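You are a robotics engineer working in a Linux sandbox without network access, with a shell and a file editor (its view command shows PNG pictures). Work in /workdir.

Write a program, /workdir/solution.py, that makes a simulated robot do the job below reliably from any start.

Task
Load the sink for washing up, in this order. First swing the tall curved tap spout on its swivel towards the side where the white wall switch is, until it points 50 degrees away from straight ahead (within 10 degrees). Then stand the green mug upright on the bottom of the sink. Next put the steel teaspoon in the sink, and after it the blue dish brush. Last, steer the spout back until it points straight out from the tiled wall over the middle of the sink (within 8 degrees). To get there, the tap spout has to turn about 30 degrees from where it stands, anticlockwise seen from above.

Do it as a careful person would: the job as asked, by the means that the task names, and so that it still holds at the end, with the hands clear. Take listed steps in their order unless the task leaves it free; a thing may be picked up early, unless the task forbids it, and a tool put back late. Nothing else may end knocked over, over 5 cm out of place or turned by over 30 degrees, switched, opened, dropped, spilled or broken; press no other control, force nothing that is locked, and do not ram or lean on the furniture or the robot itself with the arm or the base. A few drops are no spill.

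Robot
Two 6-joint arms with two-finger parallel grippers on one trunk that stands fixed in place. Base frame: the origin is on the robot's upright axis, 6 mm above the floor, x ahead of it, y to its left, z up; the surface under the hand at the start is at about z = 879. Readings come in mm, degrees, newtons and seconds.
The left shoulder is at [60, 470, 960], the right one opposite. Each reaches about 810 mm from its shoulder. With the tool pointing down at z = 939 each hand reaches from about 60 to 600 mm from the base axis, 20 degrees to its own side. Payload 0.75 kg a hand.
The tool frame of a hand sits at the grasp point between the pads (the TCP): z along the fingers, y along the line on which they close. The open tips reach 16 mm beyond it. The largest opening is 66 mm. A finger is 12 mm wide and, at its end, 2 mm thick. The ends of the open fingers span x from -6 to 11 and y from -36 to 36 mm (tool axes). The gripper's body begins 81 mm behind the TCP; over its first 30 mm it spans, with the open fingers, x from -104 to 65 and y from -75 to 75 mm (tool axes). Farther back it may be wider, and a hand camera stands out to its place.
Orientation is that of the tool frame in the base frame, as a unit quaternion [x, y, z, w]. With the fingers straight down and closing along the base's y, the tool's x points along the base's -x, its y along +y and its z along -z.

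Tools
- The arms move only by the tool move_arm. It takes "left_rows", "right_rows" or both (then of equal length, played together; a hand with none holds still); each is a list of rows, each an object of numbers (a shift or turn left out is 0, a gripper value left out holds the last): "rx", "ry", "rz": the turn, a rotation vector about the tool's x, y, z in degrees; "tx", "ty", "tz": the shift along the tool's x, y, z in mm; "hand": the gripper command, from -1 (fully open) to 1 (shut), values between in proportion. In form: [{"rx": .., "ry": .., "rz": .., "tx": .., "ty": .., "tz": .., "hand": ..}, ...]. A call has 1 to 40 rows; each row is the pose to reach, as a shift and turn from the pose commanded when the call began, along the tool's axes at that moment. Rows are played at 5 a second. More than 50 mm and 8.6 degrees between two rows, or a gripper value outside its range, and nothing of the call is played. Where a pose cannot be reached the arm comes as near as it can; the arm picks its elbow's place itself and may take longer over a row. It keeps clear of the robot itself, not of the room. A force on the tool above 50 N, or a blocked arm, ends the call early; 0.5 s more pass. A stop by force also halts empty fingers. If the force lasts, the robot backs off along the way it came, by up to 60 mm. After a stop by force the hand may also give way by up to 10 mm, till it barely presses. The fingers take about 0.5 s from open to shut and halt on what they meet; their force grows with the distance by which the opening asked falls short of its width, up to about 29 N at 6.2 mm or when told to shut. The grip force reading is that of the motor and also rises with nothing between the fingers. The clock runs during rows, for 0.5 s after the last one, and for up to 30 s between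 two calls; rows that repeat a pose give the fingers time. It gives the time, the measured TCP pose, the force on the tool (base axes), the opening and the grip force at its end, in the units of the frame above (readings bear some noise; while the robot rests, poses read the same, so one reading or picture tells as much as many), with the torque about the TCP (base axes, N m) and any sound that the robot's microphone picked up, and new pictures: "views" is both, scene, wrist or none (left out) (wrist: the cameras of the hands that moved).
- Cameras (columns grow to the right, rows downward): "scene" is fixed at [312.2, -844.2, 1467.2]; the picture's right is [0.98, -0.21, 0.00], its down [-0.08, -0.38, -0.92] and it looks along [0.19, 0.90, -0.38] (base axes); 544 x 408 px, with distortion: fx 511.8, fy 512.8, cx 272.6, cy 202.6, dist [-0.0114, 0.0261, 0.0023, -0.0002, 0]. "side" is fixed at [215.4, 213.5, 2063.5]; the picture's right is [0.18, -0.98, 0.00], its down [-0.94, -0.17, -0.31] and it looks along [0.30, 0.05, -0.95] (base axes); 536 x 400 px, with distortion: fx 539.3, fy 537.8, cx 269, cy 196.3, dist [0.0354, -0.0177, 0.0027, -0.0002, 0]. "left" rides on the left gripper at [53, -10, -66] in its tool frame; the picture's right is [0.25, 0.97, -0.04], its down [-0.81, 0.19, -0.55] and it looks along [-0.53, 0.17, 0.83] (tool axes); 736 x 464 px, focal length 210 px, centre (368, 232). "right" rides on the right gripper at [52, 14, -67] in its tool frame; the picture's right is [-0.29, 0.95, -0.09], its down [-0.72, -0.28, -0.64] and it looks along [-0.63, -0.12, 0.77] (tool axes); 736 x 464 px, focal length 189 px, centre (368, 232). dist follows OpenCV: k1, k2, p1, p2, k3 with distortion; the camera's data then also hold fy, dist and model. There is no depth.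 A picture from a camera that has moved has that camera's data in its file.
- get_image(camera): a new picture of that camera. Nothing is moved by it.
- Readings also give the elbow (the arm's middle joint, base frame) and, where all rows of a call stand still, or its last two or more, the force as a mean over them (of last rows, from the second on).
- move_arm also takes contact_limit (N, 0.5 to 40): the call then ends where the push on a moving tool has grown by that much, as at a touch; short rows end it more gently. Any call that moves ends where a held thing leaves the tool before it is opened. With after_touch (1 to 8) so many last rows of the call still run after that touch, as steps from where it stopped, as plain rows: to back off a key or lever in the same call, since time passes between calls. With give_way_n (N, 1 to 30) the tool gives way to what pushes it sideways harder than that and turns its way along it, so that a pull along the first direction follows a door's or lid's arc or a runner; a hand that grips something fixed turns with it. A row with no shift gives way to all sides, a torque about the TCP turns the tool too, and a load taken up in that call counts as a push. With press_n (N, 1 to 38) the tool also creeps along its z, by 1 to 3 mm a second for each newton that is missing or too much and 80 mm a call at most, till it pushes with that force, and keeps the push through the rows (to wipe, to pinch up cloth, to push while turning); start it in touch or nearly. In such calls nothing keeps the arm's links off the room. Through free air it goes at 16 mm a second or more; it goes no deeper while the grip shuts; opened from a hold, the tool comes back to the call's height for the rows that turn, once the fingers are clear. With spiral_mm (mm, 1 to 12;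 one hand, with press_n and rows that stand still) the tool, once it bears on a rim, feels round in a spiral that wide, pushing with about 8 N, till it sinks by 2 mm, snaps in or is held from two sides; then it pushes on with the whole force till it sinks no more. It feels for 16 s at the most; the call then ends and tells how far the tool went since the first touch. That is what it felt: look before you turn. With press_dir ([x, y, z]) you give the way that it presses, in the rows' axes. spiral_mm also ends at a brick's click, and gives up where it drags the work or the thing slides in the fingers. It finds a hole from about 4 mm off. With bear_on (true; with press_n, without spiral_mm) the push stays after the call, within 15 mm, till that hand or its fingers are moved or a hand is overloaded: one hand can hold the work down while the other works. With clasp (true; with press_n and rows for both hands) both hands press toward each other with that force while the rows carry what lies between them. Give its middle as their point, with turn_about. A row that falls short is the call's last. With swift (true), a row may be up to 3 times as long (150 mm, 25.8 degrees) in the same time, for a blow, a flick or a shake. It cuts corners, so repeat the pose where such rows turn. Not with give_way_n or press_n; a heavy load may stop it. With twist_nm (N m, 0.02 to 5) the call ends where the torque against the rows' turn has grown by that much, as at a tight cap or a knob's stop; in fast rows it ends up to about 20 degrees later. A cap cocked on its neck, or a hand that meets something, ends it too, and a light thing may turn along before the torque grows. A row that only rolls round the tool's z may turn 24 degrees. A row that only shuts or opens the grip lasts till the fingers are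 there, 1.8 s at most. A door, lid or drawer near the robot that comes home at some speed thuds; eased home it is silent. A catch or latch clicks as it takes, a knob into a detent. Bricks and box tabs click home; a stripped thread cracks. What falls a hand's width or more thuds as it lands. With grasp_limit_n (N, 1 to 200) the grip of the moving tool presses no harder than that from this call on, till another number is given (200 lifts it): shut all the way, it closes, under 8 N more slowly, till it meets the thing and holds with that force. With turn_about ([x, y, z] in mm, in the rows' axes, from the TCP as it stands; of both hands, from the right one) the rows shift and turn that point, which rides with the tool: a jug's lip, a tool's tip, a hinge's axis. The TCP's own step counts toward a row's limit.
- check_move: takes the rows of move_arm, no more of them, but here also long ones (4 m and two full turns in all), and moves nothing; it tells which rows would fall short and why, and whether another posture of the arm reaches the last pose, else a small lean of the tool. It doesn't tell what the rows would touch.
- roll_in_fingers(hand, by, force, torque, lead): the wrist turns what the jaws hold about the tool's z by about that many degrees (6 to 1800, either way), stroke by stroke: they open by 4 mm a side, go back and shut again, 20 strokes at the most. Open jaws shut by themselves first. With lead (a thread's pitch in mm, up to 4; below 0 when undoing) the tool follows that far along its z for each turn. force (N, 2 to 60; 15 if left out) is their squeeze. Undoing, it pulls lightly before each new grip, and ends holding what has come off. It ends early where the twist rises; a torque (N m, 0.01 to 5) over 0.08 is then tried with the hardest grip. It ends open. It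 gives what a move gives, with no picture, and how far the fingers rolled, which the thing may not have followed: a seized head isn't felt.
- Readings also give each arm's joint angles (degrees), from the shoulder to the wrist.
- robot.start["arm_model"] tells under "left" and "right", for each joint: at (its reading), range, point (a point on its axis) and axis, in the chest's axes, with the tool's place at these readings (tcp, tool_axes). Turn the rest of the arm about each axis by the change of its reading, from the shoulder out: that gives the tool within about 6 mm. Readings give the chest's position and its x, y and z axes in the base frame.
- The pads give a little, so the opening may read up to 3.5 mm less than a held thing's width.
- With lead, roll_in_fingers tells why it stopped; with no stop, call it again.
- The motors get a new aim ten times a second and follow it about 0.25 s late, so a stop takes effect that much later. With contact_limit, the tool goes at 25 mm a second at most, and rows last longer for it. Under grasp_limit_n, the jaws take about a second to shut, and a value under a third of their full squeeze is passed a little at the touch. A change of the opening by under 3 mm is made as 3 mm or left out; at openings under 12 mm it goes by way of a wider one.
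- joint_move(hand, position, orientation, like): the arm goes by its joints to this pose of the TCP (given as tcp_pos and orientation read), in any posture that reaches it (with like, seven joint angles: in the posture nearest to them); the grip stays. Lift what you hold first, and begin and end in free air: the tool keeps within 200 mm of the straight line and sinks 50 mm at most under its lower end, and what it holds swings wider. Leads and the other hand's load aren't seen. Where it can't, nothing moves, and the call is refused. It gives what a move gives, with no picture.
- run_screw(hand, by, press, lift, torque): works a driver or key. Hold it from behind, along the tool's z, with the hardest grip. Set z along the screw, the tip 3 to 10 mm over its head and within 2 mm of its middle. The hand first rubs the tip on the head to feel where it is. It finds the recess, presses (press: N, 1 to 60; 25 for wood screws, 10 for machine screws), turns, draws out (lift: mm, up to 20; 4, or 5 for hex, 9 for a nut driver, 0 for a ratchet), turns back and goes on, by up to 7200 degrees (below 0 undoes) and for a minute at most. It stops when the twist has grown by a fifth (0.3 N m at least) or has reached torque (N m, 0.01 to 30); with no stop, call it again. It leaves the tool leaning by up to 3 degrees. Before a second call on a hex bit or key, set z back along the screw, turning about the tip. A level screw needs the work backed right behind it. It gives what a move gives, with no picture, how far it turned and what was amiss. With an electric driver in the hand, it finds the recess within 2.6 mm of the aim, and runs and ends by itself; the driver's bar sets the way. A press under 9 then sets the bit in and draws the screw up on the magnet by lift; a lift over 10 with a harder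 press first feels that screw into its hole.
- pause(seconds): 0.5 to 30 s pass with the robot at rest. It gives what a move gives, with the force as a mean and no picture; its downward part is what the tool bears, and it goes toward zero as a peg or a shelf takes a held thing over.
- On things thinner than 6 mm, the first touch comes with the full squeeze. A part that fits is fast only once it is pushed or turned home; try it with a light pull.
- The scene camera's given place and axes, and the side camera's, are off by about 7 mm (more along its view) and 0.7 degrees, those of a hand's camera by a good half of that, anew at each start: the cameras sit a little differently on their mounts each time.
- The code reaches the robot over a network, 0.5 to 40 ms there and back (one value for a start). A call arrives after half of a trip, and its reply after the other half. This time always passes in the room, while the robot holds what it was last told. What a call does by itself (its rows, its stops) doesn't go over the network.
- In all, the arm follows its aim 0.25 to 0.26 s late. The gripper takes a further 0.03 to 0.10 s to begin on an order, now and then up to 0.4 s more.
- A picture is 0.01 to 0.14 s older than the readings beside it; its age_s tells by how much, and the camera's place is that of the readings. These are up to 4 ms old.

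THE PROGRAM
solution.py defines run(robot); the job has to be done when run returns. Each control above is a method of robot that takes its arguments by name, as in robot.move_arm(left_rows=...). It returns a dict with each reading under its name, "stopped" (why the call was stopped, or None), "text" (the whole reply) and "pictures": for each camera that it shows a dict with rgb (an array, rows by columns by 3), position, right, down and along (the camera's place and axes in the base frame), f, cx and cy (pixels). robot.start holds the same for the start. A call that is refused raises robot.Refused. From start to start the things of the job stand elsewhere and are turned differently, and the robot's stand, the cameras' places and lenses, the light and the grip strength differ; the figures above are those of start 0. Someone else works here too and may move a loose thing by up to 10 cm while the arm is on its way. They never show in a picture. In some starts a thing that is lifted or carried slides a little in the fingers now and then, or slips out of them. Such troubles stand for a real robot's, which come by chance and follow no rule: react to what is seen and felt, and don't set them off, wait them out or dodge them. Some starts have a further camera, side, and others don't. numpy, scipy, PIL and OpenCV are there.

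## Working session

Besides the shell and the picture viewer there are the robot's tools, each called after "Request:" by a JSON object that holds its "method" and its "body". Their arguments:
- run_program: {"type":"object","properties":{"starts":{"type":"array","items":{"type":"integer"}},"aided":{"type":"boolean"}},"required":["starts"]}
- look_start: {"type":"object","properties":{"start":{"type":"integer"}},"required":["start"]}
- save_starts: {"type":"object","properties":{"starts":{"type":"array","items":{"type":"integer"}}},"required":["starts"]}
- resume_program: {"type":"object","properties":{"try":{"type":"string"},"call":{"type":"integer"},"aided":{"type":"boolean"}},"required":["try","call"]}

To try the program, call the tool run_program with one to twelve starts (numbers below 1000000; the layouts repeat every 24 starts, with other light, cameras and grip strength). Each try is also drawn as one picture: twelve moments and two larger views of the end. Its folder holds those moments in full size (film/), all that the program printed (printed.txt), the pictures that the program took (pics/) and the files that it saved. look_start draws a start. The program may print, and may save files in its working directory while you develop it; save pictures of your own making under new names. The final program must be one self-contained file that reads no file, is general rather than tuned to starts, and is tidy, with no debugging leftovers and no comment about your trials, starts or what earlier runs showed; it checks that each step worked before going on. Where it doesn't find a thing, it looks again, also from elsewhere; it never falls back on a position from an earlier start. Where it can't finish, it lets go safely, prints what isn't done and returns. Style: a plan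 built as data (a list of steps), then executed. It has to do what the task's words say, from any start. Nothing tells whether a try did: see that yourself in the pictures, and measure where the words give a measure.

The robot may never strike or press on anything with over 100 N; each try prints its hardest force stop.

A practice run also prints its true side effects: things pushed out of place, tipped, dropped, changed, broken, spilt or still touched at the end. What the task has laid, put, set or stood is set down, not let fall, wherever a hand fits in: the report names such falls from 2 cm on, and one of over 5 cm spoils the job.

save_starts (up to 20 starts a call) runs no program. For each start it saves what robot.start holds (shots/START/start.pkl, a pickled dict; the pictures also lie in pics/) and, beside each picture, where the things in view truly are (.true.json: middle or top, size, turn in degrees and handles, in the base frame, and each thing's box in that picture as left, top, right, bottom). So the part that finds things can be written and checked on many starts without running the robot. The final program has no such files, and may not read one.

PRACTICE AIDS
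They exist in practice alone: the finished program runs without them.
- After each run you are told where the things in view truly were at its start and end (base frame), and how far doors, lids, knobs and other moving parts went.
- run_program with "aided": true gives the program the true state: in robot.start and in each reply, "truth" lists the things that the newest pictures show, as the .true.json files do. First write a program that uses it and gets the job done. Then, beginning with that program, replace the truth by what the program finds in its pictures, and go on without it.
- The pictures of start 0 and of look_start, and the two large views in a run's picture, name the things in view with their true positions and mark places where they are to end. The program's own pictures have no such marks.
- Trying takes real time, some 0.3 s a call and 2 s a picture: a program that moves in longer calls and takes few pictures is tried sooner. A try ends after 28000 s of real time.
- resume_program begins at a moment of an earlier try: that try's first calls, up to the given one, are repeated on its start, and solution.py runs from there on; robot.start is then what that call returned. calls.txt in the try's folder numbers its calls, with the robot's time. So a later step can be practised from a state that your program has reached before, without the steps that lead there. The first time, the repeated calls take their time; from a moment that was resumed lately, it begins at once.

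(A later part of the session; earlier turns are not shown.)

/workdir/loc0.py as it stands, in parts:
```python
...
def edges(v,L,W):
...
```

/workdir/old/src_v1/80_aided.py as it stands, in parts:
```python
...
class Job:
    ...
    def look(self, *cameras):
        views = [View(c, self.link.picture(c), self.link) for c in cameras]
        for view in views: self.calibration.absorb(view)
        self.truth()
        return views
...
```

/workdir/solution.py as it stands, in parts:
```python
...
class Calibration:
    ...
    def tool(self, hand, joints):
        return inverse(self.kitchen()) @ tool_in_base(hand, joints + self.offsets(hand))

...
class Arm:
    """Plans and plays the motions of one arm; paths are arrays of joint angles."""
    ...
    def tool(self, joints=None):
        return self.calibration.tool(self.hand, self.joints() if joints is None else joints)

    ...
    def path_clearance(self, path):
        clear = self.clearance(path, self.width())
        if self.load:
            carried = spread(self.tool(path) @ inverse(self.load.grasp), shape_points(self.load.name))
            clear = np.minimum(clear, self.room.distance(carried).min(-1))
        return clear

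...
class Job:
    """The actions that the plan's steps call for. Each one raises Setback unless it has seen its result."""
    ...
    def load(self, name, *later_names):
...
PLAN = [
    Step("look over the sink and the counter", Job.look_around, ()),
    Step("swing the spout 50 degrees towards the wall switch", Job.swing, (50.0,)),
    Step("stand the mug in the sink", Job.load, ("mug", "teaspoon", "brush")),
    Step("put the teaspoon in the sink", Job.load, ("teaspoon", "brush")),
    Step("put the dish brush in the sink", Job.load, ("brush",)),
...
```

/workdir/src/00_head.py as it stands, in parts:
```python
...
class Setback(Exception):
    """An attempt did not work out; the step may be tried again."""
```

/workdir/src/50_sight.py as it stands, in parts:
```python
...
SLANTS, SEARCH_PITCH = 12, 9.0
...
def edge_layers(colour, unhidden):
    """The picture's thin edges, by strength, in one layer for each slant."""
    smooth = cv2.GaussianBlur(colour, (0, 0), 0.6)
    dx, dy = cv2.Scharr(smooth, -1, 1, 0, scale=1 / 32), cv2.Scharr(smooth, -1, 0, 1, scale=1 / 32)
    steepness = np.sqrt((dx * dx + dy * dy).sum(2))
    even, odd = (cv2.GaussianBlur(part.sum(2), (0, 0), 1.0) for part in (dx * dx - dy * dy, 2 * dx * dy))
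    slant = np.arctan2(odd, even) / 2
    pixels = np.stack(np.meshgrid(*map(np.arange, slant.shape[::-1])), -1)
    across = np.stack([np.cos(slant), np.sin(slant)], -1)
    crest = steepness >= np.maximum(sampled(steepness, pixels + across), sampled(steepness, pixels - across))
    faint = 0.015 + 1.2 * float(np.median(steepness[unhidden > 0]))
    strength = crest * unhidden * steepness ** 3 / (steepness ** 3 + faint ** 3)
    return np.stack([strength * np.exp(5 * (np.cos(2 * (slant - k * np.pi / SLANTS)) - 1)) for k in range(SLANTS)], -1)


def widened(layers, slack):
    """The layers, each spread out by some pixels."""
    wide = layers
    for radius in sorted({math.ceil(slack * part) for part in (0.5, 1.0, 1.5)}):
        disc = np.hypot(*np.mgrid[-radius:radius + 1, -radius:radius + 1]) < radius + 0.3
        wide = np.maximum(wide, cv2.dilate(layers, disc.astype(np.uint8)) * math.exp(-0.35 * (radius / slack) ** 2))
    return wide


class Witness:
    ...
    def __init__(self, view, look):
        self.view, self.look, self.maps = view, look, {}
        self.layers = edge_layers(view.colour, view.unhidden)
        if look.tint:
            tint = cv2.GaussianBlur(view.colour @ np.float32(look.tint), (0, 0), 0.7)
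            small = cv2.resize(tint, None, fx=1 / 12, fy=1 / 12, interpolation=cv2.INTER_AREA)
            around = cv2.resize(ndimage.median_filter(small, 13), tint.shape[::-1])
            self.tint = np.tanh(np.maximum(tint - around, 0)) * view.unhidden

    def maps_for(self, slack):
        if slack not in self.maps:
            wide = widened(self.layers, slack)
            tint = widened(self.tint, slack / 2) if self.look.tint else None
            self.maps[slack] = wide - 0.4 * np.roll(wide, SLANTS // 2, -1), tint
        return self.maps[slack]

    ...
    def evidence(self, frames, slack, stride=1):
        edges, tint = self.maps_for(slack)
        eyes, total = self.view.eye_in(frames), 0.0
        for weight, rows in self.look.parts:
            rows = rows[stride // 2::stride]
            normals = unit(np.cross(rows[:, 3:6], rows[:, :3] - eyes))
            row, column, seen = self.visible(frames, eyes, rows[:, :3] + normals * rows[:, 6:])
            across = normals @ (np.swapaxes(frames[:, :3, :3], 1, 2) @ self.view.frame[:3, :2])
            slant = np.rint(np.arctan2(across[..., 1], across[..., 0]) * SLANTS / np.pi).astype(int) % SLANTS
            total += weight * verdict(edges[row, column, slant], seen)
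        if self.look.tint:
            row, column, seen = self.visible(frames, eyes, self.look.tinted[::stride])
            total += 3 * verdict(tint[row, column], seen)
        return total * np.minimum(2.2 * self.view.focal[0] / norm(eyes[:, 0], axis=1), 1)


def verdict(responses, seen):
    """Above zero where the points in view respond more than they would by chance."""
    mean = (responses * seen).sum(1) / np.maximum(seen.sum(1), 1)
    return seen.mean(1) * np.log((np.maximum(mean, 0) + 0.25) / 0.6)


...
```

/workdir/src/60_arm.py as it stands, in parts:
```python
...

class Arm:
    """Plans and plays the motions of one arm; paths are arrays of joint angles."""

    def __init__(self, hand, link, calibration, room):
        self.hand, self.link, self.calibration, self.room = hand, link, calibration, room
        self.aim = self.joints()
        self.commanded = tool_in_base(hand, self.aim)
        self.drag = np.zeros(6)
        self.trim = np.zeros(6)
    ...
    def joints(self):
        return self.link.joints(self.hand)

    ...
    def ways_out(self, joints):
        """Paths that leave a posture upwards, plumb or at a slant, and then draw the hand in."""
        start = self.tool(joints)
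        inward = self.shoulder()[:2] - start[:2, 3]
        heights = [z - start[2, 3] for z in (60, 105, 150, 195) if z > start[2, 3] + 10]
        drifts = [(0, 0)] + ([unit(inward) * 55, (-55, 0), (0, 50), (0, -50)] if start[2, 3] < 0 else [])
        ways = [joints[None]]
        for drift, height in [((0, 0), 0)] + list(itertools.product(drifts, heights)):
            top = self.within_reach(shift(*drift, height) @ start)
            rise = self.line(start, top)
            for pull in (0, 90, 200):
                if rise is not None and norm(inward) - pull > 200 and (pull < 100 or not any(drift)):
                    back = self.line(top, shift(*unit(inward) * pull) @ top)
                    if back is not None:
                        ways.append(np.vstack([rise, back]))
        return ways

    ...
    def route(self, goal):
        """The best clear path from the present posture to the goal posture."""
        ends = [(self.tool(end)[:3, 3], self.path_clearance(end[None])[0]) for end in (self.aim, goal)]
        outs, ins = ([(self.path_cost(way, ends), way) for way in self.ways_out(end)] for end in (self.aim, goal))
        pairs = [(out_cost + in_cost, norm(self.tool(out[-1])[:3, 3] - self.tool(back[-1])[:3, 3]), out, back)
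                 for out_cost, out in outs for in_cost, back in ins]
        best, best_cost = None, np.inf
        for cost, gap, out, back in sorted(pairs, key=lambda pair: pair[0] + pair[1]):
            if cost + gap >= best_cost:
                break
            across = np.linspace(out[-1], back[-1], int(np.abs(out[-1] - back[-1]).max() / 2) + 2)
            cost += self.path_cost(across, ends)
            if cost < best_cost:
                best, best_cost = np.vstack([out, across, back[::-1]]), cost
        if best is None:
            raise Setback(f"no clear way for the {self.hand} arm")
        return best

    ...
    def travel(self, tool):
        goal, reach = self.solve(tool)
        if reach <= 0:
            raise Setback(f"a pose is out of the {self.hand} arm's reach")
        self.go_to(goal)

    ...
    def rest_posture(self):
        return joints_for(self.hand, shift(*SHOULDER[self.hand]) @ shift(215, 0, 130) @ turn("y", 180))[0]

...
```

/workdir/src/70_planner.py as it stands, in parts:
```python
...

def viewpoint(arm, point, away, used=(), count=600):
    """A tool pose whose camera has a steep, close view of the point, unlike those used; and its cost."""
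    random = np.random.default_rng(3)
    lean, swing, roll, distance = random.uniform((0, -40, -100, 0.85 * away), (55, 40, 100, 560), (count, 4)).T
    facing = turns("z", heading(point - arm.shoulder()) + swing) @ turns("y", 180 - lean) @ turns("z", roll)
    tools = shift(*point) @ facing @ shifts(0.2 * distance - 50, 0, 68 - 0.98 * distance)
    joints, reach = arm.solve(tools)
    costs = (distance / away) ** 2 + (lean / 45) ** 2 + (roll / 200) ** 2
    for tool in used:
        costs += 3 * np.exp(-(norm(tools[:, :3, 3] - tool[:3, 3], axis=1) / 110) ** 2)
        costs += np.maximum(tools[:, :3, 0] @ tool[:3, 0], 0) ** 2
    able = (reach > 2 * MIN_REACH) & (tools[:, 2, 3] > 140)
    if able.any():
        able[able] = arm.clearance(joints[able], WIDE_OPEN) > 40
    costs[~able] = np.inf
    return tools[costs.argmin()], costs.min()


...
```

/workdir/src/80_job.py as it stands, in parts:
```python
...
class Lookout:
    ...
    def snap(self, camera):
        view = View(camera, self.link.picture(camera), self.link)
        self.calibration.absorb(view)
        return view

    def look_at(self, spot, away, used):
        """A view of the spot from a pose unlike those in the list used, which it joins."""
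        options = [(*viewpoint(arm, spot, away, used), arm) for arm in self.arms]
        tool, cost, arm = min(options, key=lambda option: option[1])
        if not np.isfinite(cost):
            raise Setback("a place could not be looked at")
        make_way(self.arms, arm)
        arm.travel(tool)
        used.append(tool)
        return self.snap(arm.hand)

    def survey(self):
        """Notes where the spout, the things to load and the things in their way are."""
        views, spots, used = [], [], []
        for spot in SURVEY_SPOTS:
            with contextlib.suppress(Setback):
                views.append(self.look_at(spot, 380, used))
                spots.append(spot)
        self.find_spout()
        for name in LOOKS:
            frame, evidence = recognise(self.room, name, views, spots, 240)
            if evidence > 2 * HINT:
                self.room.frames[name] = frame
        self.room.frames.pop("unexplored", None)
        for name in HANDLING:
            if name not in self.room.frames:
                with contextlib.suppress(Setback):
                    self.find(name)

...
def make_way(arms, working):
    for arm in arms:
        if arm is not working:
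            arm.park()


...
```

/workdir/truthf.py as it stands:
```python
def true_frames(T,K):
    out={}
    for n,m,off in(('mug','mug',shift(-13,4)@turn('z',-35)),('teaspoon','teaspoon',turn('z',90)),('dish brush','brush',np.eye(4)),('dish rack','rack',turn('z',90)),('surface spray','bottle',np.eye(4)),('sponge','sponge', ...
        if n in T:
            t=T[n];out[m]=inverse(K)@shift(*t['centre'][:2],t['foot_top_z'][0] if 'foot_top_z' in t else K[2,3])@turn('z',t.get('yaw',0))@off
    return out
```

Request:
{"method": "run_program", "body": {"starts": [51,52,53,54,55,56,57,58,59,60,61,62], "aided": true}}

```text
start 51: the program ran to its end; ended at 295 s after 123 calls; force stops 0; side effects: none; picture: runs/014_start51/film.png
truly, at the start (base frame, mm): tap spout middle [768.0, 339.0, 1151.0], turned to 20.0 degrees (shut 0.0, open 60.0); mug middle [316.0, 691.0, 925.0], turned -16.0 degrees; sink bowl inside top [604.0, 346.0, 709.0], turned -83.0 degrees; teaspoon middle [585.0, 703.0, 883.0], turned 171.0 degrees; dish brush middle [545.0, -110.0, 899.0], turned -168.0 degrees; dishwasher program dial middle [390.0, -387.0, 760.0], turned to 0.0 degrees (shut 0.0, open 240.0); dishwasher power button middle [391.0, -327.0, 754.0], slid to -0.0 (shut 0.0, open 2.0)
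truly, at the end (base frame, mm): tap spout middle [768.0, 339.0, 1151.0], turned to 20.0 degrees (shut 0.0, open 60.0); mug middle [316.0, 691.0, 925.0], turned -16.0 degrees; sink bowl inside top [604.0, 346.0, 709.0], turned -83.0 degrees; teaspoon middle [585.0, 703.0, 883.0], turned 171.0 degrees; dish brush middle [545.0, -110.0, 899.0], turned -168.0 degrees; dishwasher program dial middle [390.0, -387.0, 760.0], turned to 0.0 degrees (shut 0.0, open 240.0); dishwasher power button middle [391.0, -327.0, 754.0], slid to -0.0 (shut 0.0, open 2.0); dishwasher start button middle [433.0, -664.0, 754.0], slid to -0.0 (shut 0.0, open 2.0)
truly, parts that move: tap spout turns from 0 (shut) to 60 (open) degrees: 20 at the start, 20 to 20 on the way, 20 at the end; dishwasher program dial turns from 0 (shut) to 240 (open) degrees: 0 at the start, 0 to 0 on the way, 0 at the end; dishwasher power button slides from 0 (shut) to 2 (open) mm: -0 at the start, -0 to -0 on the way, -0 at the end; sink light switch slides from 0 (shut) to 10 (open) mm: 10 at the start, 10 to 10 on the way, 10 at the end; surface spray trigger turns from 0 (shut) to 20 (open) degrees: -0 at the start, -0 to -0 on the way, -0 at the end; dishwasher start button slides from 0 (shut) to 2 (open) mm: -0 at the start, -0 to -0 on the way, -0 at the end
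Setback while trying to look over the sink and the counter: no clear way for the left arm
Setback while trying to look over the sink and the counter: no clear way for the left arm
Setback while trying to look over the sink and the counter: no clear way for the left arm
Setback while trying to look over the sink and the counter: no clear way for the left arm
Setback while trying to look over the sink and the counter: no clear way for the left arm
Setback while trying to look over the sink and the counter: no clear way for the left arm
Setback while trying to look over the sink and the counter: no clear way for the left arm
Not done: look over the sink and the counter; swing the spout 50 degrees towards the wall switch; stand the mug in the sink; put the teaspoon in the sink; put the dish brush in the sink; swing the spout back over the middle of the sink

start 52: the program ran to its end; ended at 393 s after 176 calls; force stops 0; side effects: none; picture: runs/014_start52/film.png
truly, at the start (base frame, mm): tap spout middle [802.0, -239.0, 1156.0], turned to 20.0 degrees (shut 0.0, open 60.0); mug middle [442.0, 137.0, 929.0], turned -24.0 degrees; sink bowl inside top [643.0, -199.0, 713.0], turned -95.0 degrees; teaspoon middle [656.0, 196.0, 887.0], turned -139.0 degrees; dish brush middle [335.0, -659.0, 903.0], turned -88.0 degrees; sponge middle [432.0, 291.0, 900.0]
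truly, at the end (base frame, mm): tap spout middle [799.0, -214.0, 1156.0], turned to 1.5 degrees (shut 0.0, open 60.0); mug middle [544.0, -65.0, 759.0], turned 124.0 degrees; sink bowl inside top [643.0, -199.0, 713.0], turned -95.0 degrees; teaspoon middle [622.0, -314.0, 717.0], turned 129.0 degrees; dish brush middle [586.0, -209.0, 733.0], turned 57.0 degrees; sponge middle [432.0, 291.0, 900.0]
truly, parts that move: tap spout turns from 0 (shut) to 60 (open) degrees: 20 at the start, 1.5 to 50.2 on the way, 1.5 at the end; surface spray trigger turns from 0 (shut) to 20 (open) degrees: -0 at the start, -0 to -0 on the way, -0 at the end; tap lever turns from 0 (shut) to 40 (open) degrees: 0 at the start, 0 to 0 on the way, 0 at the end; left sink counter sink cupboard door turns from 0 (shut) to 94 (open) degrees: 0 at the start, 0 to 0 on the way, 0 at the end; second sink counter drawer slides from 0 (shut) to 475 (open) mm: 0 at the start, 0 to 0 on the way, 0 at the end; right sink counter sink cupboard door turns from 0 (shut) to 94 (open) degrees: 0 at the start, 0 to 0 on the way, 0 at the end; dishwasher power button slides from 0 (shut) to 2 (open) mm: -0 at the start, -0 to -0 on the way, -0 at the end; dishwasher program dial turns from 0 (shut) to 240 (open) degrees: 0 at the start, 0 to 0 on the way, 0 at the end
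All steps are done.

start 53: the program ran to its end; ended at 433 s after 192 calls; force stops 0; side effects: none; picture: runs/014_start53/film.png
truly, at the start (base frame, mm): tap spout middle [748.0, -157.0, 1148.0], turned to 20.0 degrees (shut 0.0, open 60.0); mug middle [491.0, 201.0, 922.0], turned -126.0 degrees; sink bowl inside top [589.0, -118.0, 706.0], turned -94.0 degrees; teaspoon middle [697.0, 291.0, 879.0], turned -170.0 degrees; dish brush middle [441.0, -537.0, 895.0], turned 92.0 degrees; sponge middle [504.0, 390.0, 892.0]; surface spray trigger middle [703.0, 639.0, 1101.0], turned to -0.0 degrees (shut 0.0, open 20.0)
truly, at the end (base frame, mm): tap spout middle [745.0, -130.0, 1148.0], turned to 0.4 degrees (shut 0.0, open 60.0); mug middle [506.0, -3.0, 752.0], turned 103.0 degrees; sink bowl inside top [589.0, -118.0, 706.0], turned -94.0 degrees; teaspoon middle [513.0, -229.0, 709.0], turned 49.0 degrees; dish brush middle [588.0, -170.0, 725.0], turned -28.0 degrees; sponge middle [504.0, 390.0, 892.0]
truly, parts that move: tap spout turns from 0 (shut) to 60 (open) degrees: 20 at the start, 0.4 to 49.3 on the way, 0.4 at the end; surface spray trigger turns from 0 (shut) to 20 (open) degrees: -0 at the start, -0 to -0 on the way, -0 at the end; sink light switch slides from 0 (shut) to 10 (open) mm: 10 at the start, 10 to 10 on the way, 10 at the end; top sink counter drawer slides from 0 (shut) to 475 (open) mm: 0 at the start, 0 to 0 on the way, 0 at the end; tap lever turns from 0 (shut) to 40 (open) degrees: 0 at the start, 0 to 0 on the way, 0 at the end; left sink counter sink cupboard door turns from 0 (shut) to 94 (open) degrees: 0 at the start, 0 to 0 on the way, 0 at the end; second sink counter drawer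 slides from 0 (shut) to 475 (open) mm: 0 at the start, 0 to 0 on the way, 0 at the end; right sink counter sink cupboard door turns from 0 (shut) to 94 (open) degrees: 0 at the start, 0 to 0 on the way, 0 at the end
Setback while trying to put the dish brush in the sink: the brush is not where it was
All steps are done.

start 54: the program ran to its end; ended at 334 s after 152 calls; force stops 0; side effects: none; picture: runs/014_start54/film.png
truly, at the start (base frame, mm): tap spout middle [737.0, -91.0, 1154.0], turned to 20.0 degrees (shut 0.0, open 60.0); mug middle [285.0, 275.0, 928.0], turned 76.0 degrees; sink bowl inside top [573.0, -80.0, 712.0], turned -85.0 degrees; teaspoon middle [503.0, 244.0, 885.0], turned 139.0 degrees; dish brush middle [409.0, -471.0, 902.0], turned 55.0 degrees; sponge middle [309.0, 440.0, 898.0]; surface spray trigger middle [549.0, 692.0, 1107.0], turned to -0.0 degrees (shut 0.0, open 20.0); surface spray middle [577.0, 669.0, 1017.0], turned -40.0 degrees
truly, at the end (base frame, mm): tap spout middle [729.0, -66.0, 1154.0], turned to 0.2 degrees (shut 0.0, open 60.0); mug middle [536.0, 64.0, 758.0], turned 51.0 degrees; sink bowl inside top [573.0, -80.0, 712.0], turned -85.0 degrees; teaspoon middle [516.0, -79.0, 715.0], turned -32.0 degrees; dish brush middle [570.0, -183.0, 732.0], turned 22.0 degrees; sponge middle [309.0, 440.0, 898.0]; surface spray trigger middle [549.0, 692.0, 1107.0], turned to -0.0 degrees (shut 0.0, open 20.0); surface spray middle [577.0, 669.0, 1017.0], turned -40.0 degrees
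truly, parts that move: tap spout turns from 0 (shut) to 60 (open) degrees: 20 at the start, 0.2 to 49.3 on the way, 0.2 at the end; surface spray trigger turns from 0 (shut) to 20 (open) degrees: -0 at the start, -0 to -0 on the way, -0 at the end; tap lever turns from 0 (shut) to 40 (open) degrees: 0 at the start, 0 to 0 on the way, 0 at the end; dishwasher program dial turns from 0 (shut) to 240 (open) degrees: 0 at the start, 0 to 0 on the way, 0 at the end
Setback while trying to put the teaspoon in the sink: the teaspoon is not where it was
All steps are done.

start 55: the program ran to its end; ended at 486 s after 221 calls; force stops 0; side effects: none; picture: runs/014_start55/film.png
truly, at the start (base frame, mm): tap spout middle [749.0, -154.0, 1148.0], turned to 20.0 degrees (shut 0.0, open 60.0); mug middle [387.0, 211.0, 921.0], turned -64.0 degrees; sink bowl inside top [590.0, -116.0, 705.0], turned -94.0 degrees; teaspoon middle [610.0, 183.0, 879.0], turned 87.0 degrees; dish brush middle [523.0, -464.0, 895.0], turned 25.0 degrees; sponge middle [498.0, 361.0, 892.0]
truly, at the end (base frame, mm): tap spout middle [747.0, -129.0, 1148.0], turned to 0.8 degrees (shut 0.0, open 60.0); mug middle [518.0, -17.0, 751.0], turned -146.0 degrees; sink bowl inside top [590.0, -116.0, 705.0], turned -94.0 degrees; teaspoon middle [509.0, -218.0, 709.0], turned -44.0 degrees; dish brush middle [615.0, -218.0, 725.0], turned 41.0 degrees; sponge middle [498.0, 361.0, 892.0]
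truly, parts that move: tap spout turns from 0 (shut) to 60 (open) degrees: 20 at the start, 0.8 to 47.9 on the way, 0.8 at the end; tap lever turns from 0 (shut) to 40 (open) degrees: 0 at the start, 0 to 0 on the way, 0 at the end; top sink counter drawer slides from 0 (shut) to 475 (open) mm: 0 at the start, 0 to 0 on the way, 0 at the end; right sink counter sink cupboard door turns from 0 (shut) to 94 (open) degrees: 0 at the start, 0 to 0 on the way, 0 at the end
Setback while trying to stand the mug in the sink: the mug is not where it was
   >> 146 stopped in row 5 (right hand): the held thing left the tool; the commanded pose is now the measured one
Setback while trying to put the teaspoon in the sink: the right arm stopped in row 5 (right hand): the held thing left the tool; the commanded pose is now the measured one
   >> 162 stopped in row 6 (right hand): the held thing left the tool; the commanded pose is now the measured one
Setback while trying to put the teaspoon in the sink: the right arm stopped in row 6 (right hand): the held thing left the tool; the commanded pose is now the measured one
All steps are done.

start 56: the program did not end by itself; ended at 45 s after 22 calls; force stops 0; side effects: none; picture: runs/014_start56/film.png
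truly, at the start (base frame, mm): tap spout middle [724.0, -196.0, 1167.0], turned to 20.0 degrees (shut 0.0, open 60.0); mug middle [347.0, 214.0, 941.0], turned 0.0 degrees; sink bowl inside top [563.0, -166.0, 725.0], turned -91.0 degrees; teaspoon middle [532.0, 197.0, 898.0], turned 25.0 degrees; dish brush middle [386.0, -502.0, 915.0], turned -151.0 degrees; sponge middle [357.0, 399.0, 911.0]
truly, at the end (base frame, mm): tap spout middle [724.0, -196.0, 1167.0], turned to 20.0 degrees (shut 0.0, open 60.0); mug middle [347.0, 214.0, 941.0], turned 0.0 degrees; sink bowl inside top [563.0, -166.0, 725.0], turned -91.0 degrees; teaspoon middle [532.0, 197.0, 898.0], turned 25.0 degrees; dish brush middle [386.0, -502.0, 915.0], turned -151.0 degrees; sponge middle [357.0, 399.0, 911.0]
truly, parts that move: tap spout turns from 0 (shut) to 60 (open) degrees: 20 at the start, 20 to 20 on the way, 20 at the end; surface spray trigger turns from 0 (shut) to 20 (open) degrees: -0 at the start, -0 to -0 on the way, -0 at the end

start 57: the program ran to its end; ended at 431 s after 191 calls; force stops 0; side effects: none; picture: runs/014_start57/film.png
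truly, at the start (base frame, mm): tap spout middle [772.0, -236.0, 1157.0], turned to 20.0 degrees (shut 0.0, open 60.0); mug middle [344.0, 124.0, 931.0], turned -2.0 degrees; sink bowl inside top [608.0, -226.0, 715.0], turned -84.0 degrees; teaspoon middle [519.0, 188.0, 889.0], turned 89.0 degrees; dish brush middle [473.0, -579.0, 905.0], turned 166.0 degrees; sponge middle [345.0, 282.0, 901.0]; surface spray trigger middle [697.0, 514.0, 1110.0], turned to -0.0 degrees (shut 0.0, open 20.0); surface spray middle [694.0, 477.0, 1020.0], turned -94.0 degrees
truly, at the end (base frame, mm): tap spout middle [765.0, -210.0, 1157.0], turned to 0.2 degrees (shut 0.0, open 60.0); mug middle [504.0, -106.0, 761.0], turned 82.0 degrees; sink bowl inside top [608.0, -226.0, 715.0], turned -84.0 degrees; teaspoon middle [559.0, -334.0, 719.0], turned -126.0 degrees; dish brush middle [583.0, -270.0, 735.0], turned 144.0 degrees; sponge middle [345.0, 282.0, 901.0]; surface spray middle [694.0, 477.0, 1020.0], turned -94.0 degrees
truly, parts that move: tap spout turns from 0 (shut) to 60 (open) degrees: 20 at the start, 0.2 to 49.2 on the way, 0.2 at the end; surface spray trigger turns from 0 (shut) to 20 (open) degrees: -0 at the start, -0 to -0 on the way, -0 at the end; tap lever turns from 0 (shut) to 40 (open) degrees: 0 at the start, 0 to 0 on the way, 0 at the end; top sink counter drawer slides from 0 (shut) to 475 (open) mm: 0 at the start, 0 to 0 on the way, 0 at the end; left sink counter sink cupboard door turns from 0 (shut) to 94 (open) degrees: 0 at the start, 0 to 0 on the way, 0 at the end; second sink counter drawer slides from 0 (shut) to 475 (open) mm: 0 at the start, 0 to 0 on the way, 0 at the end; right sink counter sink cupboard door turns from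 0 (shut) to 94 (open) degrees: 0 at the start, 0 to 0 on the way, 0 at the end; dishwasher program dial turns from 0 (shut) to 240 (open) degrees: 0 at the start, 0 to 0 on the way, 0 at the end
Setback while trying to stand the mug in the sink: the mug is not where it was
Setback while trying to put the dish brush in the sink: the brush is not where it was
All steps are done.

start 58: the program ran to its end; ended at 387 s after 172 calls; force stops 0; side effects: none; picture: runs/014_start58/film.png
truly, at the start (base frame, mm): tap spout middle [772.0, -154.0, 1149.0], turned to 20.0 degrees (shut 0.0, open 60.0); mug middle [391.0, 217.0, 923.0], turned 115.0 degrees; sink bowl inside top [611.0, -124.0, 707.0], turned -91.0 degrees; teaspoon middle [524.0, 214.0, 880.0], turned 116.0 degrees; dish brush middle [503.0, -491.0, 896.0], turned 146.0 degrees; sponge middle [549.0, 397.0, 893.0]
truly, at the end (base frame, mm): tap spout middle [768.0, -129.0, 1149.0], turned to 1.0 degrees (shut 0.0, open 60.0); mug middle [525.0, -54.0, 753.0], turned 85.0 degrees; sink bowl inside top [611.0, -124.0, 707.0], turned -91.0 degrees; teaspoon middle [527.0, -246.0, 710.0], turned -123.0 degrees; dish brush middle [628.0, -190.0, 726.0], turned -17.0 degrees; sponge middle [549.0, 397.0, 893.0]
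truly, parts that move: tap spout turns from 0 (shut) to 60 (open) degrees: 20 at the start, 1 to 49.2 on the way, 1 at the end; surface spray trigger turns from 0 (shut) to 20 (open) degrees: -0 at the start, -0 to -0 on the way, -0 at the end; top sink counter drawer slides from 0 (shut) to 475 (open) mm: 0 at the start, 0 to 0 on the way, 0 at the end; tap lever turns from 0 (shut) to 40 (open) degrees: 0 at the start, 0 to 0 on the way, 0 at the end; second sink counter drawer slides from 0 (shut) to 475 (open) mm: 0 at the start, 0 to 0 on the way, 0 at the end; right sink counter sink cupboard door turns from 0 (shut) to 94 (open) degrees: 0 at the start, 0 to 0 on the way, 0 at the end
All steps are done.

start 59: the program ran to its end; ended at 357 s after 160 calls; force stops 0; side effects: none; picture: runs/014_start59/film.png
truly, at the start (base frame, mm): tap spout middle [745.0, -120.0, 1164.0], turned to 20.0 degrees (shut 0.0, open 60.0); mug middle [334.0, 227.0, 938.0], turned -8.0 degrees; sink bowl inside top [583.0, -95.0, 722.0], turned -89.0 degrees; teaspoon middle [677.0, 326.0, 895.0], turned 31.0 degrees; dish brush middle [395.0, -528.0, 911.0], turned 16.0 degrees; sponge middle [463.0, 442.0, 908.0]
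truly, at the end (base frame, mm): tap spout middle [740.0, -93.0, 1164.0], turned to -0.1 degrees (shut 0.0, open 60.0); mug middle [531.0, 40.0, 768.0], turned -51.0 degrees; sink bowl inside top [583.0, -95.0, 722.0], turned -89.0 degrees; teaspoon middle [512.0, -218.0, 725.0], turned 85.0 degrees; dish brush middle [561.0, -164.0, 741.0], turned -25.0 degrees; sponge middle [463.0, 442.0, 908.0]
truly, parts that move: tap spout turns from 0 (shut) to 60 (open) degrees: 20 at the start, -0.1 to 48.6 on the way, -0.1 at the end; surface spray trigger turns from 0 (shut) to 20 (open) degrees: -0 at the start, -0 to -0 on the way, -0 at the end; tap lever turns from 0 (shut) to 40 (open) degrees: 0 at the start, 0 to 0 on the way, 0 at the end; left sink counter sink cupboard door turns from 0 (shut) to 94 (open) degrees: 0 at the start, 0 to 0 on the way, 0 at the end; second sink counter drawer slides from 0 (shut) to 475 (open) mm: 0 at the start, 0 to 0 on the way, 0 at the end; right sink counter sink cupboard door turns from 0 (shut) to 94 (open) degrees: 0 at the start, 0 to 0 on the way, 0 at the end; dishwasher program dial turns from 0 (shut) to 240 (open) degrees: 0 at the start, 0 to 0 on the way, 0 at the end
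Setback while trying to stand the mug in the sink: the mug is not where it was
Setback while trying to put the teaspoon in the sink: the teaspoon is not where it was
All steps are done.

start 60: the program did not end by itself; ended at 56 s after 26 calls; force stops 0; side effects: none; picture: runs/014_start60/film.png
truly, at the start (base frame, mm): tap spout middle [779.0, -143.0, 1150.0], turned to 20.0 degrees (shut 0.0, open 60.0); mug middle [313.0, 191.0, 924.0], turned -62.0 degrees; sink bowl inside top [616.0, -136.0, 708.0], turned -83.0 degrees; teaspoon middle [443.0, 302.0, 882.0], turned -99.0 degrees; dish brush middle [536.0, -447.0, 898.0], turned 1.0 degrees; sponge middle [301.0, 339.0, 894.0]; surface spray trigger middle [660.0, 572.0, 1103.0], turned to -0.0 degrees (shut 0.0, open 20.0); surface spray middle [634.0, 546.0, 1013.0], turned -135.0 degrees; mug middle [623.0, 556.0, 1424.0], turned -85.0 degrees; top sink counter drawer middle [471.0, 535.0, 750.0], slid to 0.0 (shut 0.0, open 475.0)
truly, at the end (base frame, mm): tap spout middle [779.0, -143.0, 1150.0], turned to 20.0 degrees (shut 0.0, open 60.0); mug middle [313.0, 191.0, 924.0], turned -62.0 degrees; sink bowl inside top [616.0, -136.0, 708.0], turned -83.0 degrees; teaspoon middle [443.0, 302.0, 882.0], turned -99.0 degrees; dish brush middle [536.0, -447.0, 898.0], turned 1.0 degrees; sponge middle [301.0, 339.0, 894.0]; mug middle [674.0, 102.0, 1424.0], turned -84.0 degrees; surface spray middle [634.0, 546.0, 1013.0], turned -135.0 degrees; surface spray trigger middle [660.0, 572.0, 1103.0], turned to -0.0 degrees (shut 0.0, open 20.0); top sink counter drawer middle [471.0, 535.0, 750.0], slid to 0.0 (shut 0.0, open 475.0)
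truly, parts that move: tap spout turns from 0 (shut) to 60 (open) degrees: 20 at the start, 20 to 20 on the way, 20 at the end; surface spray trigger turns from 0 (shut) to 20 (open) degrees: -0 at the start, -0 to -0 on the way, -0 at the end; top sink counter drawer slides from 0 (shut) to 475 (open) mm: 0 at the start, 0 to 0 on the way, 0 at the end

start 61: the program ran to its end; ended at 398 s after 180 calls; force stops 0; side effects: none; picture: runs/014_start61/film.png
truly, at the start (base frame, mm): tap spout middle [722.0, -192.0, 1158.0], turned to 20.0 degrees (shut 0.0, open 60.0); mug middle [494.0, 203.0, 931.0], turned -88.0 degrees; sink bowl inside top [561.0, -157.0, 715.0], turned -93.0 degrees; teaspoon middle [646.0, 294.0, 889.0], turned 11.0 degrees; dish brush middle [512.0, -523.0, 905.0], turned 177.0 degrees; sponge middle [469.0, 381.0, 902.0]; surface spray trigger middle [650.0, 600.0, 1111.0], turned to -0.0 degrees (shut 0.0, open 20.0); surface spray middle [669.0, 569.0, 1020.0], turned -57.0 degrees
truly, at the end (base frame, mm): tap spout middle [718.0, -166.0, 1158.0], turned to 0.5 degrees (shut 0.0, open 60.0); mug middle [509.0, -34.0, 761.0], turned 97.0 degrees; sink bowl inside top [561.0, -157.0, 715.0], turned -93.0 degrees; teaspoon middle [493.0, -250.0, 719.0], turned 158.0 degrees; dish brush middle [623.0, -231.0, 735.0], turned -131.0 degrees; sponge middle [469.0, 381.0, 902.0]; surface spray middle [669.0, 569.0, 1020.0], turned -57.0 degrees; top sink counter drawer middle [529.0, 528.0, 757.0], slid to 0.0 (shut 0.0, open 475.0)
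truly, parts that move: tap spout turns from 0 (shut) to 60 (open) degrees: 20 at the start, 0.5 to 49.6 on the way, 0.5 at the end; surface spray trigger turns from 0 (shut) to 20 (open) degrees: -0 at the start, -0 to -0 on the way, -0 at the end; top sink counter drawer slides from 0 (shut) to 475 (open) mm: 0 at the start, 0 to 0 on the way, 0 at the end; tap lever turns from 0 (shut) to 40 (open) degrees: 0 at the start, 0 to 0 on the way, 0 at the end; left sink counter sink cupboard door turns from 0 (shut) to 94 (open) degrees: 0 at the start, 0 to 0 on the way, 0 at the end; second sink counter drawer slides from 0 (shut) to 475 (open) mm: 0 at the start, 0 to 0 on the way, 0 at the end; right sink counter sink cupboard door turns from 0 (shut) to 94 (open) degrees: 0 at the start, 0 to 0 on the way, 0 at the end
Setback while trying to put the teaspoon in the sink: the teaspoon is not where it was
All steps are done.

start 62: the program ran to its end; ended at 327 s after 141 calls; force stops 0; side effects: none; picture: runs/014_start62/film.png
truly, at the start (base frame, mm): tap spout middle [700.0, 392.0, 1165.0], turned to 20.0 degrees (shut 0.0, open 60.0); mug middle [422.0, 711.0, 939.0], turned 22.0 degrees; sink bowl inside top [537.0, 406.0, 722.0], turned -85.0 degrees; teaspoon middle [549.0, 897.0, 896.0], turned -164.0 degrees; dish brush middle [590.0, 23.0, 912.0], turned -112.0 degrees; dishwasher program dial middle [291.0, -318.0, 774.0], turned to 0.0 degrees (shut 0.0, open 240.0)
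truly, at the end (base frame, mm): tap spout middle [693.0, 420.0, 1165.0], turned to -0.9 degrees (shut 0.0, open 60.0); mug middle [591.0, 530.0, 769.0], turned -22.0 degrees; sink bowl inside top [537.0, 406.0, 722.0], turned -85.0 degrees; teaspoon middle [534.0, 297.0, 726.0], turned 107.0 degrees; dish brush middle [462.0, 451.0, 742.0], turned 96.0 degrees; dishwasher program dial middle [291.0, -318.0, 774.0], turned to 0.0 degrees (shut 0.0, open 240.0)
truly, parts that move: tap spout turns from 0 (shut) to 60 (open) degrees: 20 at the start, -0.9 to 49.2 on the way, -0.9 at the end; dishwasher program dial turns from 0 (shut) to 240 (open) degrees: 0 at the start, 0 to 0 on the way, 0 at the end; surface spray trigger turns from 0 (shut) to 20 (open) degrees: -0 at the start, -0 to -0 on the way, -0 at the end; tap lever turns from 0 (shut) to 40 (open) degrees: 0 at the start, 0 to 0 on the way, 0 at the end; sink light switch slides from 0 (shut) to 10 (open) mm: 10 at the start, 10 to 10 on the way, 10 at the end; left sink counter sink cupboard door turns from 0 (shut) to 94 (open) degrees: 0 at the start, 0 to 0 on the way, 0 at the end
All steps are done.
```

```bash
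cd /workdir; for s in 56 60; do ls runs/014_start$s; cat runs/014_start$s/printed.txt runs/014_start$s/dbg.txt; tail -2 runs/014_start$s/calls.txt | cut -c1-200; done; head -5 runs/014_start51/dbg.txt; cut -c1-100 runs/014_start51/calls.txt | head -30; dmesg 2>/dev/null | tail -3; free -m; ulimit -a | grep -i mem
```

```text
calls.txt
dbg.txt
film
film.png
pics
printed.txt
solution.py
22 t45 see spout 19.5 ev 0.57 true 20.0
22 t45 see mug ['r8:770', 'r10:1107', 'l14:328', 'l16:382', 'l18:480'] (-233,382,0|-31) ev 4.5 err [2.1 2.4 0.  2.9] 3.8s
22 t45 see brush ['r8:317', 'r10:450', 'l14:808', 'l16:1007', 'l18:1161'] (-172,-337,0|-150) ev 6.6 err [-1.   1.8  0.  -0.2] 4.1s
22 t45 see rack ['r8:541', 'r10:350', 'l14:1196', 'l16:1391', 'l18:1553'] (-18,-727,0|180) ev 5.1 err [ -1.1  -2.7   0.  179.5] 3.9s
22 t45 see sponge ['r8:932', 'r10:1279', 'l14:368', 'l16:293', 'l18:334'] (-213,559,0|148) ev 7.2 err [  2.4  -2.3   0.  146.8] 92.6s
21 44.9 s move_arm
22 44.9 s get_image
calls.txt
dbg.txt
film
film.png
pics
printed.txt
solution.py
26 t56 see spout 19.5 ev 0.53 true 20.0
25 55.7 s move_arm
26 55.7 s get_image
1 5.3 s move_arm
2 6.0 s joint_move
3 7.6 s move_arm
4 8.3 s joint_move
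5 8.3 s get_image
6 8.4 s get_image
7 12.7 s move_arm
8 12.7 s get_image
9 19.2 s move_arm
10 19.2 s get_image
11 22.8 s move_arm
12 23.5 s joint_move
13 29.7 s move_arm
14 29.7 s get_image
15 34.2 s move_arm
16 38.5 s move_arm
17 38.5 s get_image
18 42.7 s move_arm
19 42.7 s get_image
20 47.8 s move_arm
21 48.5 s joint_move
22 48.5 s get_image
23 48.6 s get_image
24 52.9 s move_arm
25 52.9 s get_image
26 59.4 s move_arm
27 59.4 s get_image
28 63.0 s move_arm
29 63.8 s joint_move
30 69.7 s move_arm
               total        used        free      shared  buff/cache   available
Mem:            3984         336        3404          13         466        3648
Swap:              0           0           0
max locked memory           (kbytes, -l) 8192
max memory size             (kbytes, -m) unlimited
virtual memory              (kbytes, -v) unlimited
```

```bash
cd /workdir && cat > replay.py <<'E'
"""replay.py RUN : feeds logged replies to the run's own solution (or src with SRC=1)"""
import sys,pickle,os,glob,resource
run=sys.argv[1];log=pickle.load(open(f'/workdir/runs/{run}/log.pkl','rb'))
class End(Exception):pass
class R:
    class Refused(Exception):pass
    start=log[0][2];i=0
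    def __getattr__(s,n):
        def f(**k):
            s.i+=1
            if s.i>=len(log) or s.i>LAST or log[s.i][0]!=n:raise End(s.i)
            return log[s.i][2]
        return f
LAST=int(sys.argv[2]) if len(sys.argv)>2 else 9999
src=''.join(open(f).read() for f in sorted(glob.glob('/workdir/src/[0-8]*.py'))) if os.environ.get('SRC') else open(f'/workdir/runs/{run}/solution.py').read().split("exec(open('/workdir/truthf")[0]
exec(src)
np.set_printoptions(precision=1,suppress=True,linewidth=200)
def go():
    global job,robot
    robot=R();job=Job(robot)
    try:list(itertools.dropwhile(job.carry_out,PLAN))
    except End as e:print('end at',e)
    print('peak MB',resource.getrusage(0).ru_maxrss//1024)
E
cat > t.py <<'E'
exec(open('replay.py').read())
_route=Arm.route
def route(self,goal):
    try:return _route(self,goal)
    except Setback:
        print(robot.i,self.hand,'from',self.aim,self.tool(self.aim)[:3,3],self.path_clearance(self.aim[None]),'to',goal,self.tool(goal)[:3,3],self.path_clearance(goal[None]),self.path_clearance(np.linspace(self.aim,goal,12)));raise
Arm.route=route
go()
E
python3 t.py 014_start51 25; python3 t.py 014_start52 30
```

```text
19 left from [ 59.6  33.4  36.1 -15.7  84.8  33.7] [-131.1  613.8  228.3] [46.9] to [-17.5  11.5  38.3  12.9  90.6  36.2] [-79.1  30.1 401.8] [46.8] [ 46.9  15.4  -1.2 -17.9 -34.1 -49.8 -60.3 -43.  -10.1   3.8  24.6  46.8]
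Setback while trying to look over the sink and the counter: no clear way for the left arm
end at 26
peak MB 180
end at 31
peak MB 632
```

```bash
cd /workdir && python3 - <<'E'
p='/workdir/src/50_sight.py';s=open(p).read()
s=s.replace('''    strength = crest * unhidden * steepness ** 3 / (steepness ** 3 + faint ** 3)
    return np.stack([strength * np.exp(5 * (np.cos(2 * (slant - k * np.pi / SLANTS)) - 1)) for k in range(SLANTS)], -1)
''','''    strength = 255 * steepness ** 3 / (steepness ** 3 + faint ** 3) * crest * unhidden
    return np.stack([np.uint8(strength * np.exp(5 * (np.cos(2 * (slant - k * np.pi / SLANTS)) - 1)))
                     for k in range(SLANTS)], -1)
''').replace('''thin edges, by strength, in one''','''thin edges, by strength up to 255, in one''')
s=s.replace('''        wide = np.maximum(wide, cv2.dilate(layers, disc.astype(np.uint8)) * math.exp(-0.35 * (radius / slack) ** 2))
''','''        fading = math.exp(-0.35 * (radius / slack) ** 2)
        wide = np.maximum(wide, cv2.convertScaleAbs(cv2.dilate(layers, np.uint8(disc)), alpha=fading))
''')
s=s.replace('''self.tint = np.tanh(np.maximum(tint - around, 0)) * view.unhidden''','''self.tint = np.uint8(255 * np.tanh(np.maximum(tint - around, 0))) * view.unhidden''')
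s=s.replace('''            wide = widened(self.layers, slack)
            tint = widened(self.tint, slack / 2) if self.look.tint else None
            self.maps[slack] = wide - 0.4 * np.roll(wide, SLANTS // 2, -1), tint
''','''            self.maps = {slack: (widened(self.layers, slack), self.look.tint and widened(self.tint, slack / 2))}
''')
s=s.replace('''            total += weight * verdict(edges[row, column, slant], seen)''','''            total += weight * verdict(edges[row, column, slant] - 0.4 * edges[row, column, slant - SLANTS // 2], seen)''')
s=s.replace('''mean = (responses * seen).sum(1) / np.maximum''','''mean = (responses / 255 * seen).sum(1) / np.maximum''')
open(p,'w').write(s)

p='/workdir/src/60_arm.py';s=open(p).read()
s=s.replace('''        ways = [joints[None]]
''','''        ways = [joints[None], by_joints(joints, self.rest_posture())]
''').replace('''np.linspace(out[-1], back[-1], int(np.abs(out[-1] - back[-1]).max() / 2) + 2)''','by_joints(out[-1], back[-1])')
s=s.replace('''class Arm:''','''def by_joints(first, last):
    return np.linspace(first, last, int(np.abs(last - first).max() / 2) + 2)


class Arm:''').replace('Paths that leave a posture upwards, plumb or at a slant, and then draw the hand in.','Paths that leave a posture: towards rest, or upwards, plumb or at a slant, and then inwards.')
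open(p,'w').write(s)

p='/workdir/src/70_planner.py';s=open(p).read()
s=s.replace('''def viewpoint(arm, point, away, used=(), count=600):
    """A tool pose whose camera has a steep, close view of the point, unlike those used; and its cost."""''','''def viewpoints(arm, point, away, used, count=600):
    """Costs and tool poses for a steep, close view of the point that is unlike those used."""''')
s=s.replace('''    costs[~able] = np.inf
    return tools[costs.argmin()], costs.min()
''','''    return zip(costs[able], tools[able])
''')
open(p,'w').write(s)

p='/workdir/src/80_job.py';s=open(p).read()
a=s.index('        options = [(*viewpoint');b=s.index('    def survey')
s=s[:a]+'''        options = [(cost, arm, tool) for arm in self.arms for cost, tool in viewpoints(arm, spot, away, used)]
        for _, arm, tool in sorted(options, key=lambda option: option[0])[:6]:
            make_way(self.arms, arm)
            with contextlib.suppress(Setback):
                arm.travel(tool)
                used.append(tool)
                return self.snap(arm.hand)
        raise Setback("a place could not be looked at")

'''+s[b:]
open(p,'w').write(s)
E
cat > t.py <<'E'
exec(open('replay.py').read())
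go();print({k:v[:2,3] for k,v in job.room.frames.items()})
E
time SRC=1 python3 t.py 014_start52 30
cat > summ.py <<'E'
import sys,re,glob
import numpy as np
for d in sorted(glob.glob(f'runs/{sys.argv[1]}/dbg.txt')):
    print('==',d[5:-8]);L=open(d).read().split('\n')
    for l in L:
        m=re.match(r"(\d+) t\d+ see (\w+) (\[.*?\]) (\S+) ev (\S+) err \[(.*?)\]",l)
        if m:
            i,n,v,p,ev,e=m.groups();e=np.array(e.split(),float);ev=float(ev);k=v.count(':')
            bad=np.hypot(*e[:2])>(8 if n in('mug','teaspoon','brush') else 25) or (n in('mug','teaspoon','brush') and abs(e[3])>14)
            if bad or ev<(2.0 if k==1 else 3 if k>3 else 4.5):print('  ',i,n,v if k<4 else 'survey',p,'ev',ev,'err',e.round().astype(int))
        elif '>>' in l:print('  ',l[:110])
        elif 'see spout' in l:
            w=l.split()
            if float(w[6])<0.35 or abs(float(w[4])-float(w[8]))>1.5:print('  ',l)
        elif ' plan ' in l and float(l.split()[-2])>4:print('  ',l)
        elif ' rise ' in l:
            w=float(l.split()[-1])
            if not(3<w<8.5 or 19<w<24):print('  ',l)
E
python3 summ.py '014*'
```

```text
end at 31
peak MB 230
{'tap': array([235.,   0.]), 'cupboards': array([0., 0.]), 'spout': array([235.,   0.]), 'mug': array([-239.3,  326.7]), 'brush': array([-271.4, -468.9]), 'rack': array([ -49.2, -715.5]), 'sponge': array([-250.1,  472.9]), 'teaspoon': array([-22.5, 396.4])}
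== 014_start51
== 014_start52
   22 mug survey (-239,327,0|-54) ev 2.5 err [-1  0  0  0]
   22 brush survey (-271,-468,0|-83) ev 7.3 err [-2 15  0  0]
   22 bottle survey (-288,419,0|4) ev 2.0 err [-439 -343    0   81]
   63 mug ['r59:253', 'l63:298'] (-264,163,0|54) ev 3.5 err [ 3 -1  0  5]
   141 brush ['r141:241'] (-273,-473,0|-83) ev 6.1 err [-3 11  0  0]
   145 brush ['r145:167'] (-273,-470,0|-83) ev 4.8 err [-3 14  0  0]
   148 brush ['r148:141'] (-273,-473,0|-83) ev 4.4 err [-3 11  0  0]
   165 t372 see spout 47.2 ev 0.35 true 50.1
== 014_start53
   23 bottle survey (61,716,0|6) ev 1.5 err [-13 -16   0  66]
   77 mug ['r77:160'] (-275,77,0|83) ev 1.9 err [ 0 -1  0  5]
   95 t232 plan teaspoon left (-269,-37,0|-78) lean 31 cost 6.6 1.4s
   144 brush ['r144:245'] (-118,-437,0|97) ev 5.1 err [-2 -8  0  0]
   153 brush ['r153:116'] (-116,-417,0|95) ev 3.3 err [-1 12  0 -2]
   171 t386 rise right 28 tcp [-116.3 -442.8   48.1] err [-0.2  0.4 -1. ] w 18.9
== 014_start54
   23 sponge survey (-215,540,0|115) ev 1.4 err [ -1  -3   0 121]
   66 teaspoon ['l66:184'] (7,442,0|172) ev 1.1 err [-42 117   0 -53]
   132 t290 rise right 28 tcp [-190.9 -367.7   49.6] err [ 0.1  0.6 -0.5] w 14.4
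== 014_start55
   23 t56 see spout 19.8 ev 0.33 true 20.0
   23 mug survey (-231,328,0|172) ev 3.0 err [ -2   4   0 -93]
   23 bottle survey (93,768,0|-7) ev 1.2 err [  2 -13   0  90]
   45 mug ['l45:153'] (-231,326,0|-98) ev 1.8 err [-2  1  0 -3]
   72 mug ['r72:155'] (-266,117,0|77) ev 1.9 err [   2   -1    0 -148]
   146 t335 >> stopped in row 5 (right hand): the held thing left the tool; the commanded pose is now the measure
   162 t367 >> stopped in row 6 (right hand): the held thing left the tool; the commanded pose is now the measure
== 014_start56
== 014_start57
   26 bottle survey (201,751,0|6) ev 2.0 err [ 44  60   0 106]
   48 mug ['l48:169'] (-241,381,0|-56) ev 1.9 err [ -2   0   0 -13]
   67 mug ['r67:220'] (-263,287,0|92) ev 2.9 err [ 0 -2  0 52]
   171 t389 rise right 28 tcp [-146.  -381.8   46. ] err [-0.9 -0.4 -3.4] w 13.7
== 014_start58
   23 t51 see spout 15.2 ev 0.36 true 20.0
   148 brush ['r148:123'] (-109,-362,0|147) ev 3.4 err [-9  7  0  0]
   151 t337 rise right 28 tcp [ -91. -372.   47.] err [ 0.2  0.7 -2.9] w 18.5
== 014_start59
   23 t51 see spout 15.8 ev 0.30 true 20.0
   23 bottle survey (149,738,0|2) ev 1.7 err [ -7 -14   0 107]
   40 t109 plan mug left (-98,93,-170|9) lean 9 cost 4.3 1.7s
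   45 mug ['l45:188'] (-258,333,0|-75) ev 2.3 err [ -1   2   0 -31]
   53 t132 plan mug left (-59,152,-170|-84) lean 7 cost 5.1 1.8s
   82 t191 plan teaspoon left (-264,-38,0|100) lean 29 cost 5.4 1.4s
   140 t311 rise right 28 tcp [-203.4 -434.9   47.7] err [-0.7  0.8 -1.4] w 18.9
== 014_start60
== 014_start61
   23 bottle survey (77,727,0|3) ev 2.1 err [ 6 -4  0 58]
   160 t356 rise right 28 tcp [ -36.7 -371.4   48.3] err [-0.4 -0.6 -1.8] w 16.8
== 014_start62
   23 brush survey (18,-379,0|-117) ev 10.6 err [-3  7  0  0]
   23 bottle survey (157,721,0|1) ev 1.9 err [-23 -10   0 125]
   59 t147 plan teaspoon left (-226,473,0|-123) lean 34 cost 6.4 3.0s
   107 t250 plan brush left (-76,50,-170|94) lean 30 cost 6.5 0.8s
real	0m20.828s
user	0m24.731s
sys	0m0.382s
```

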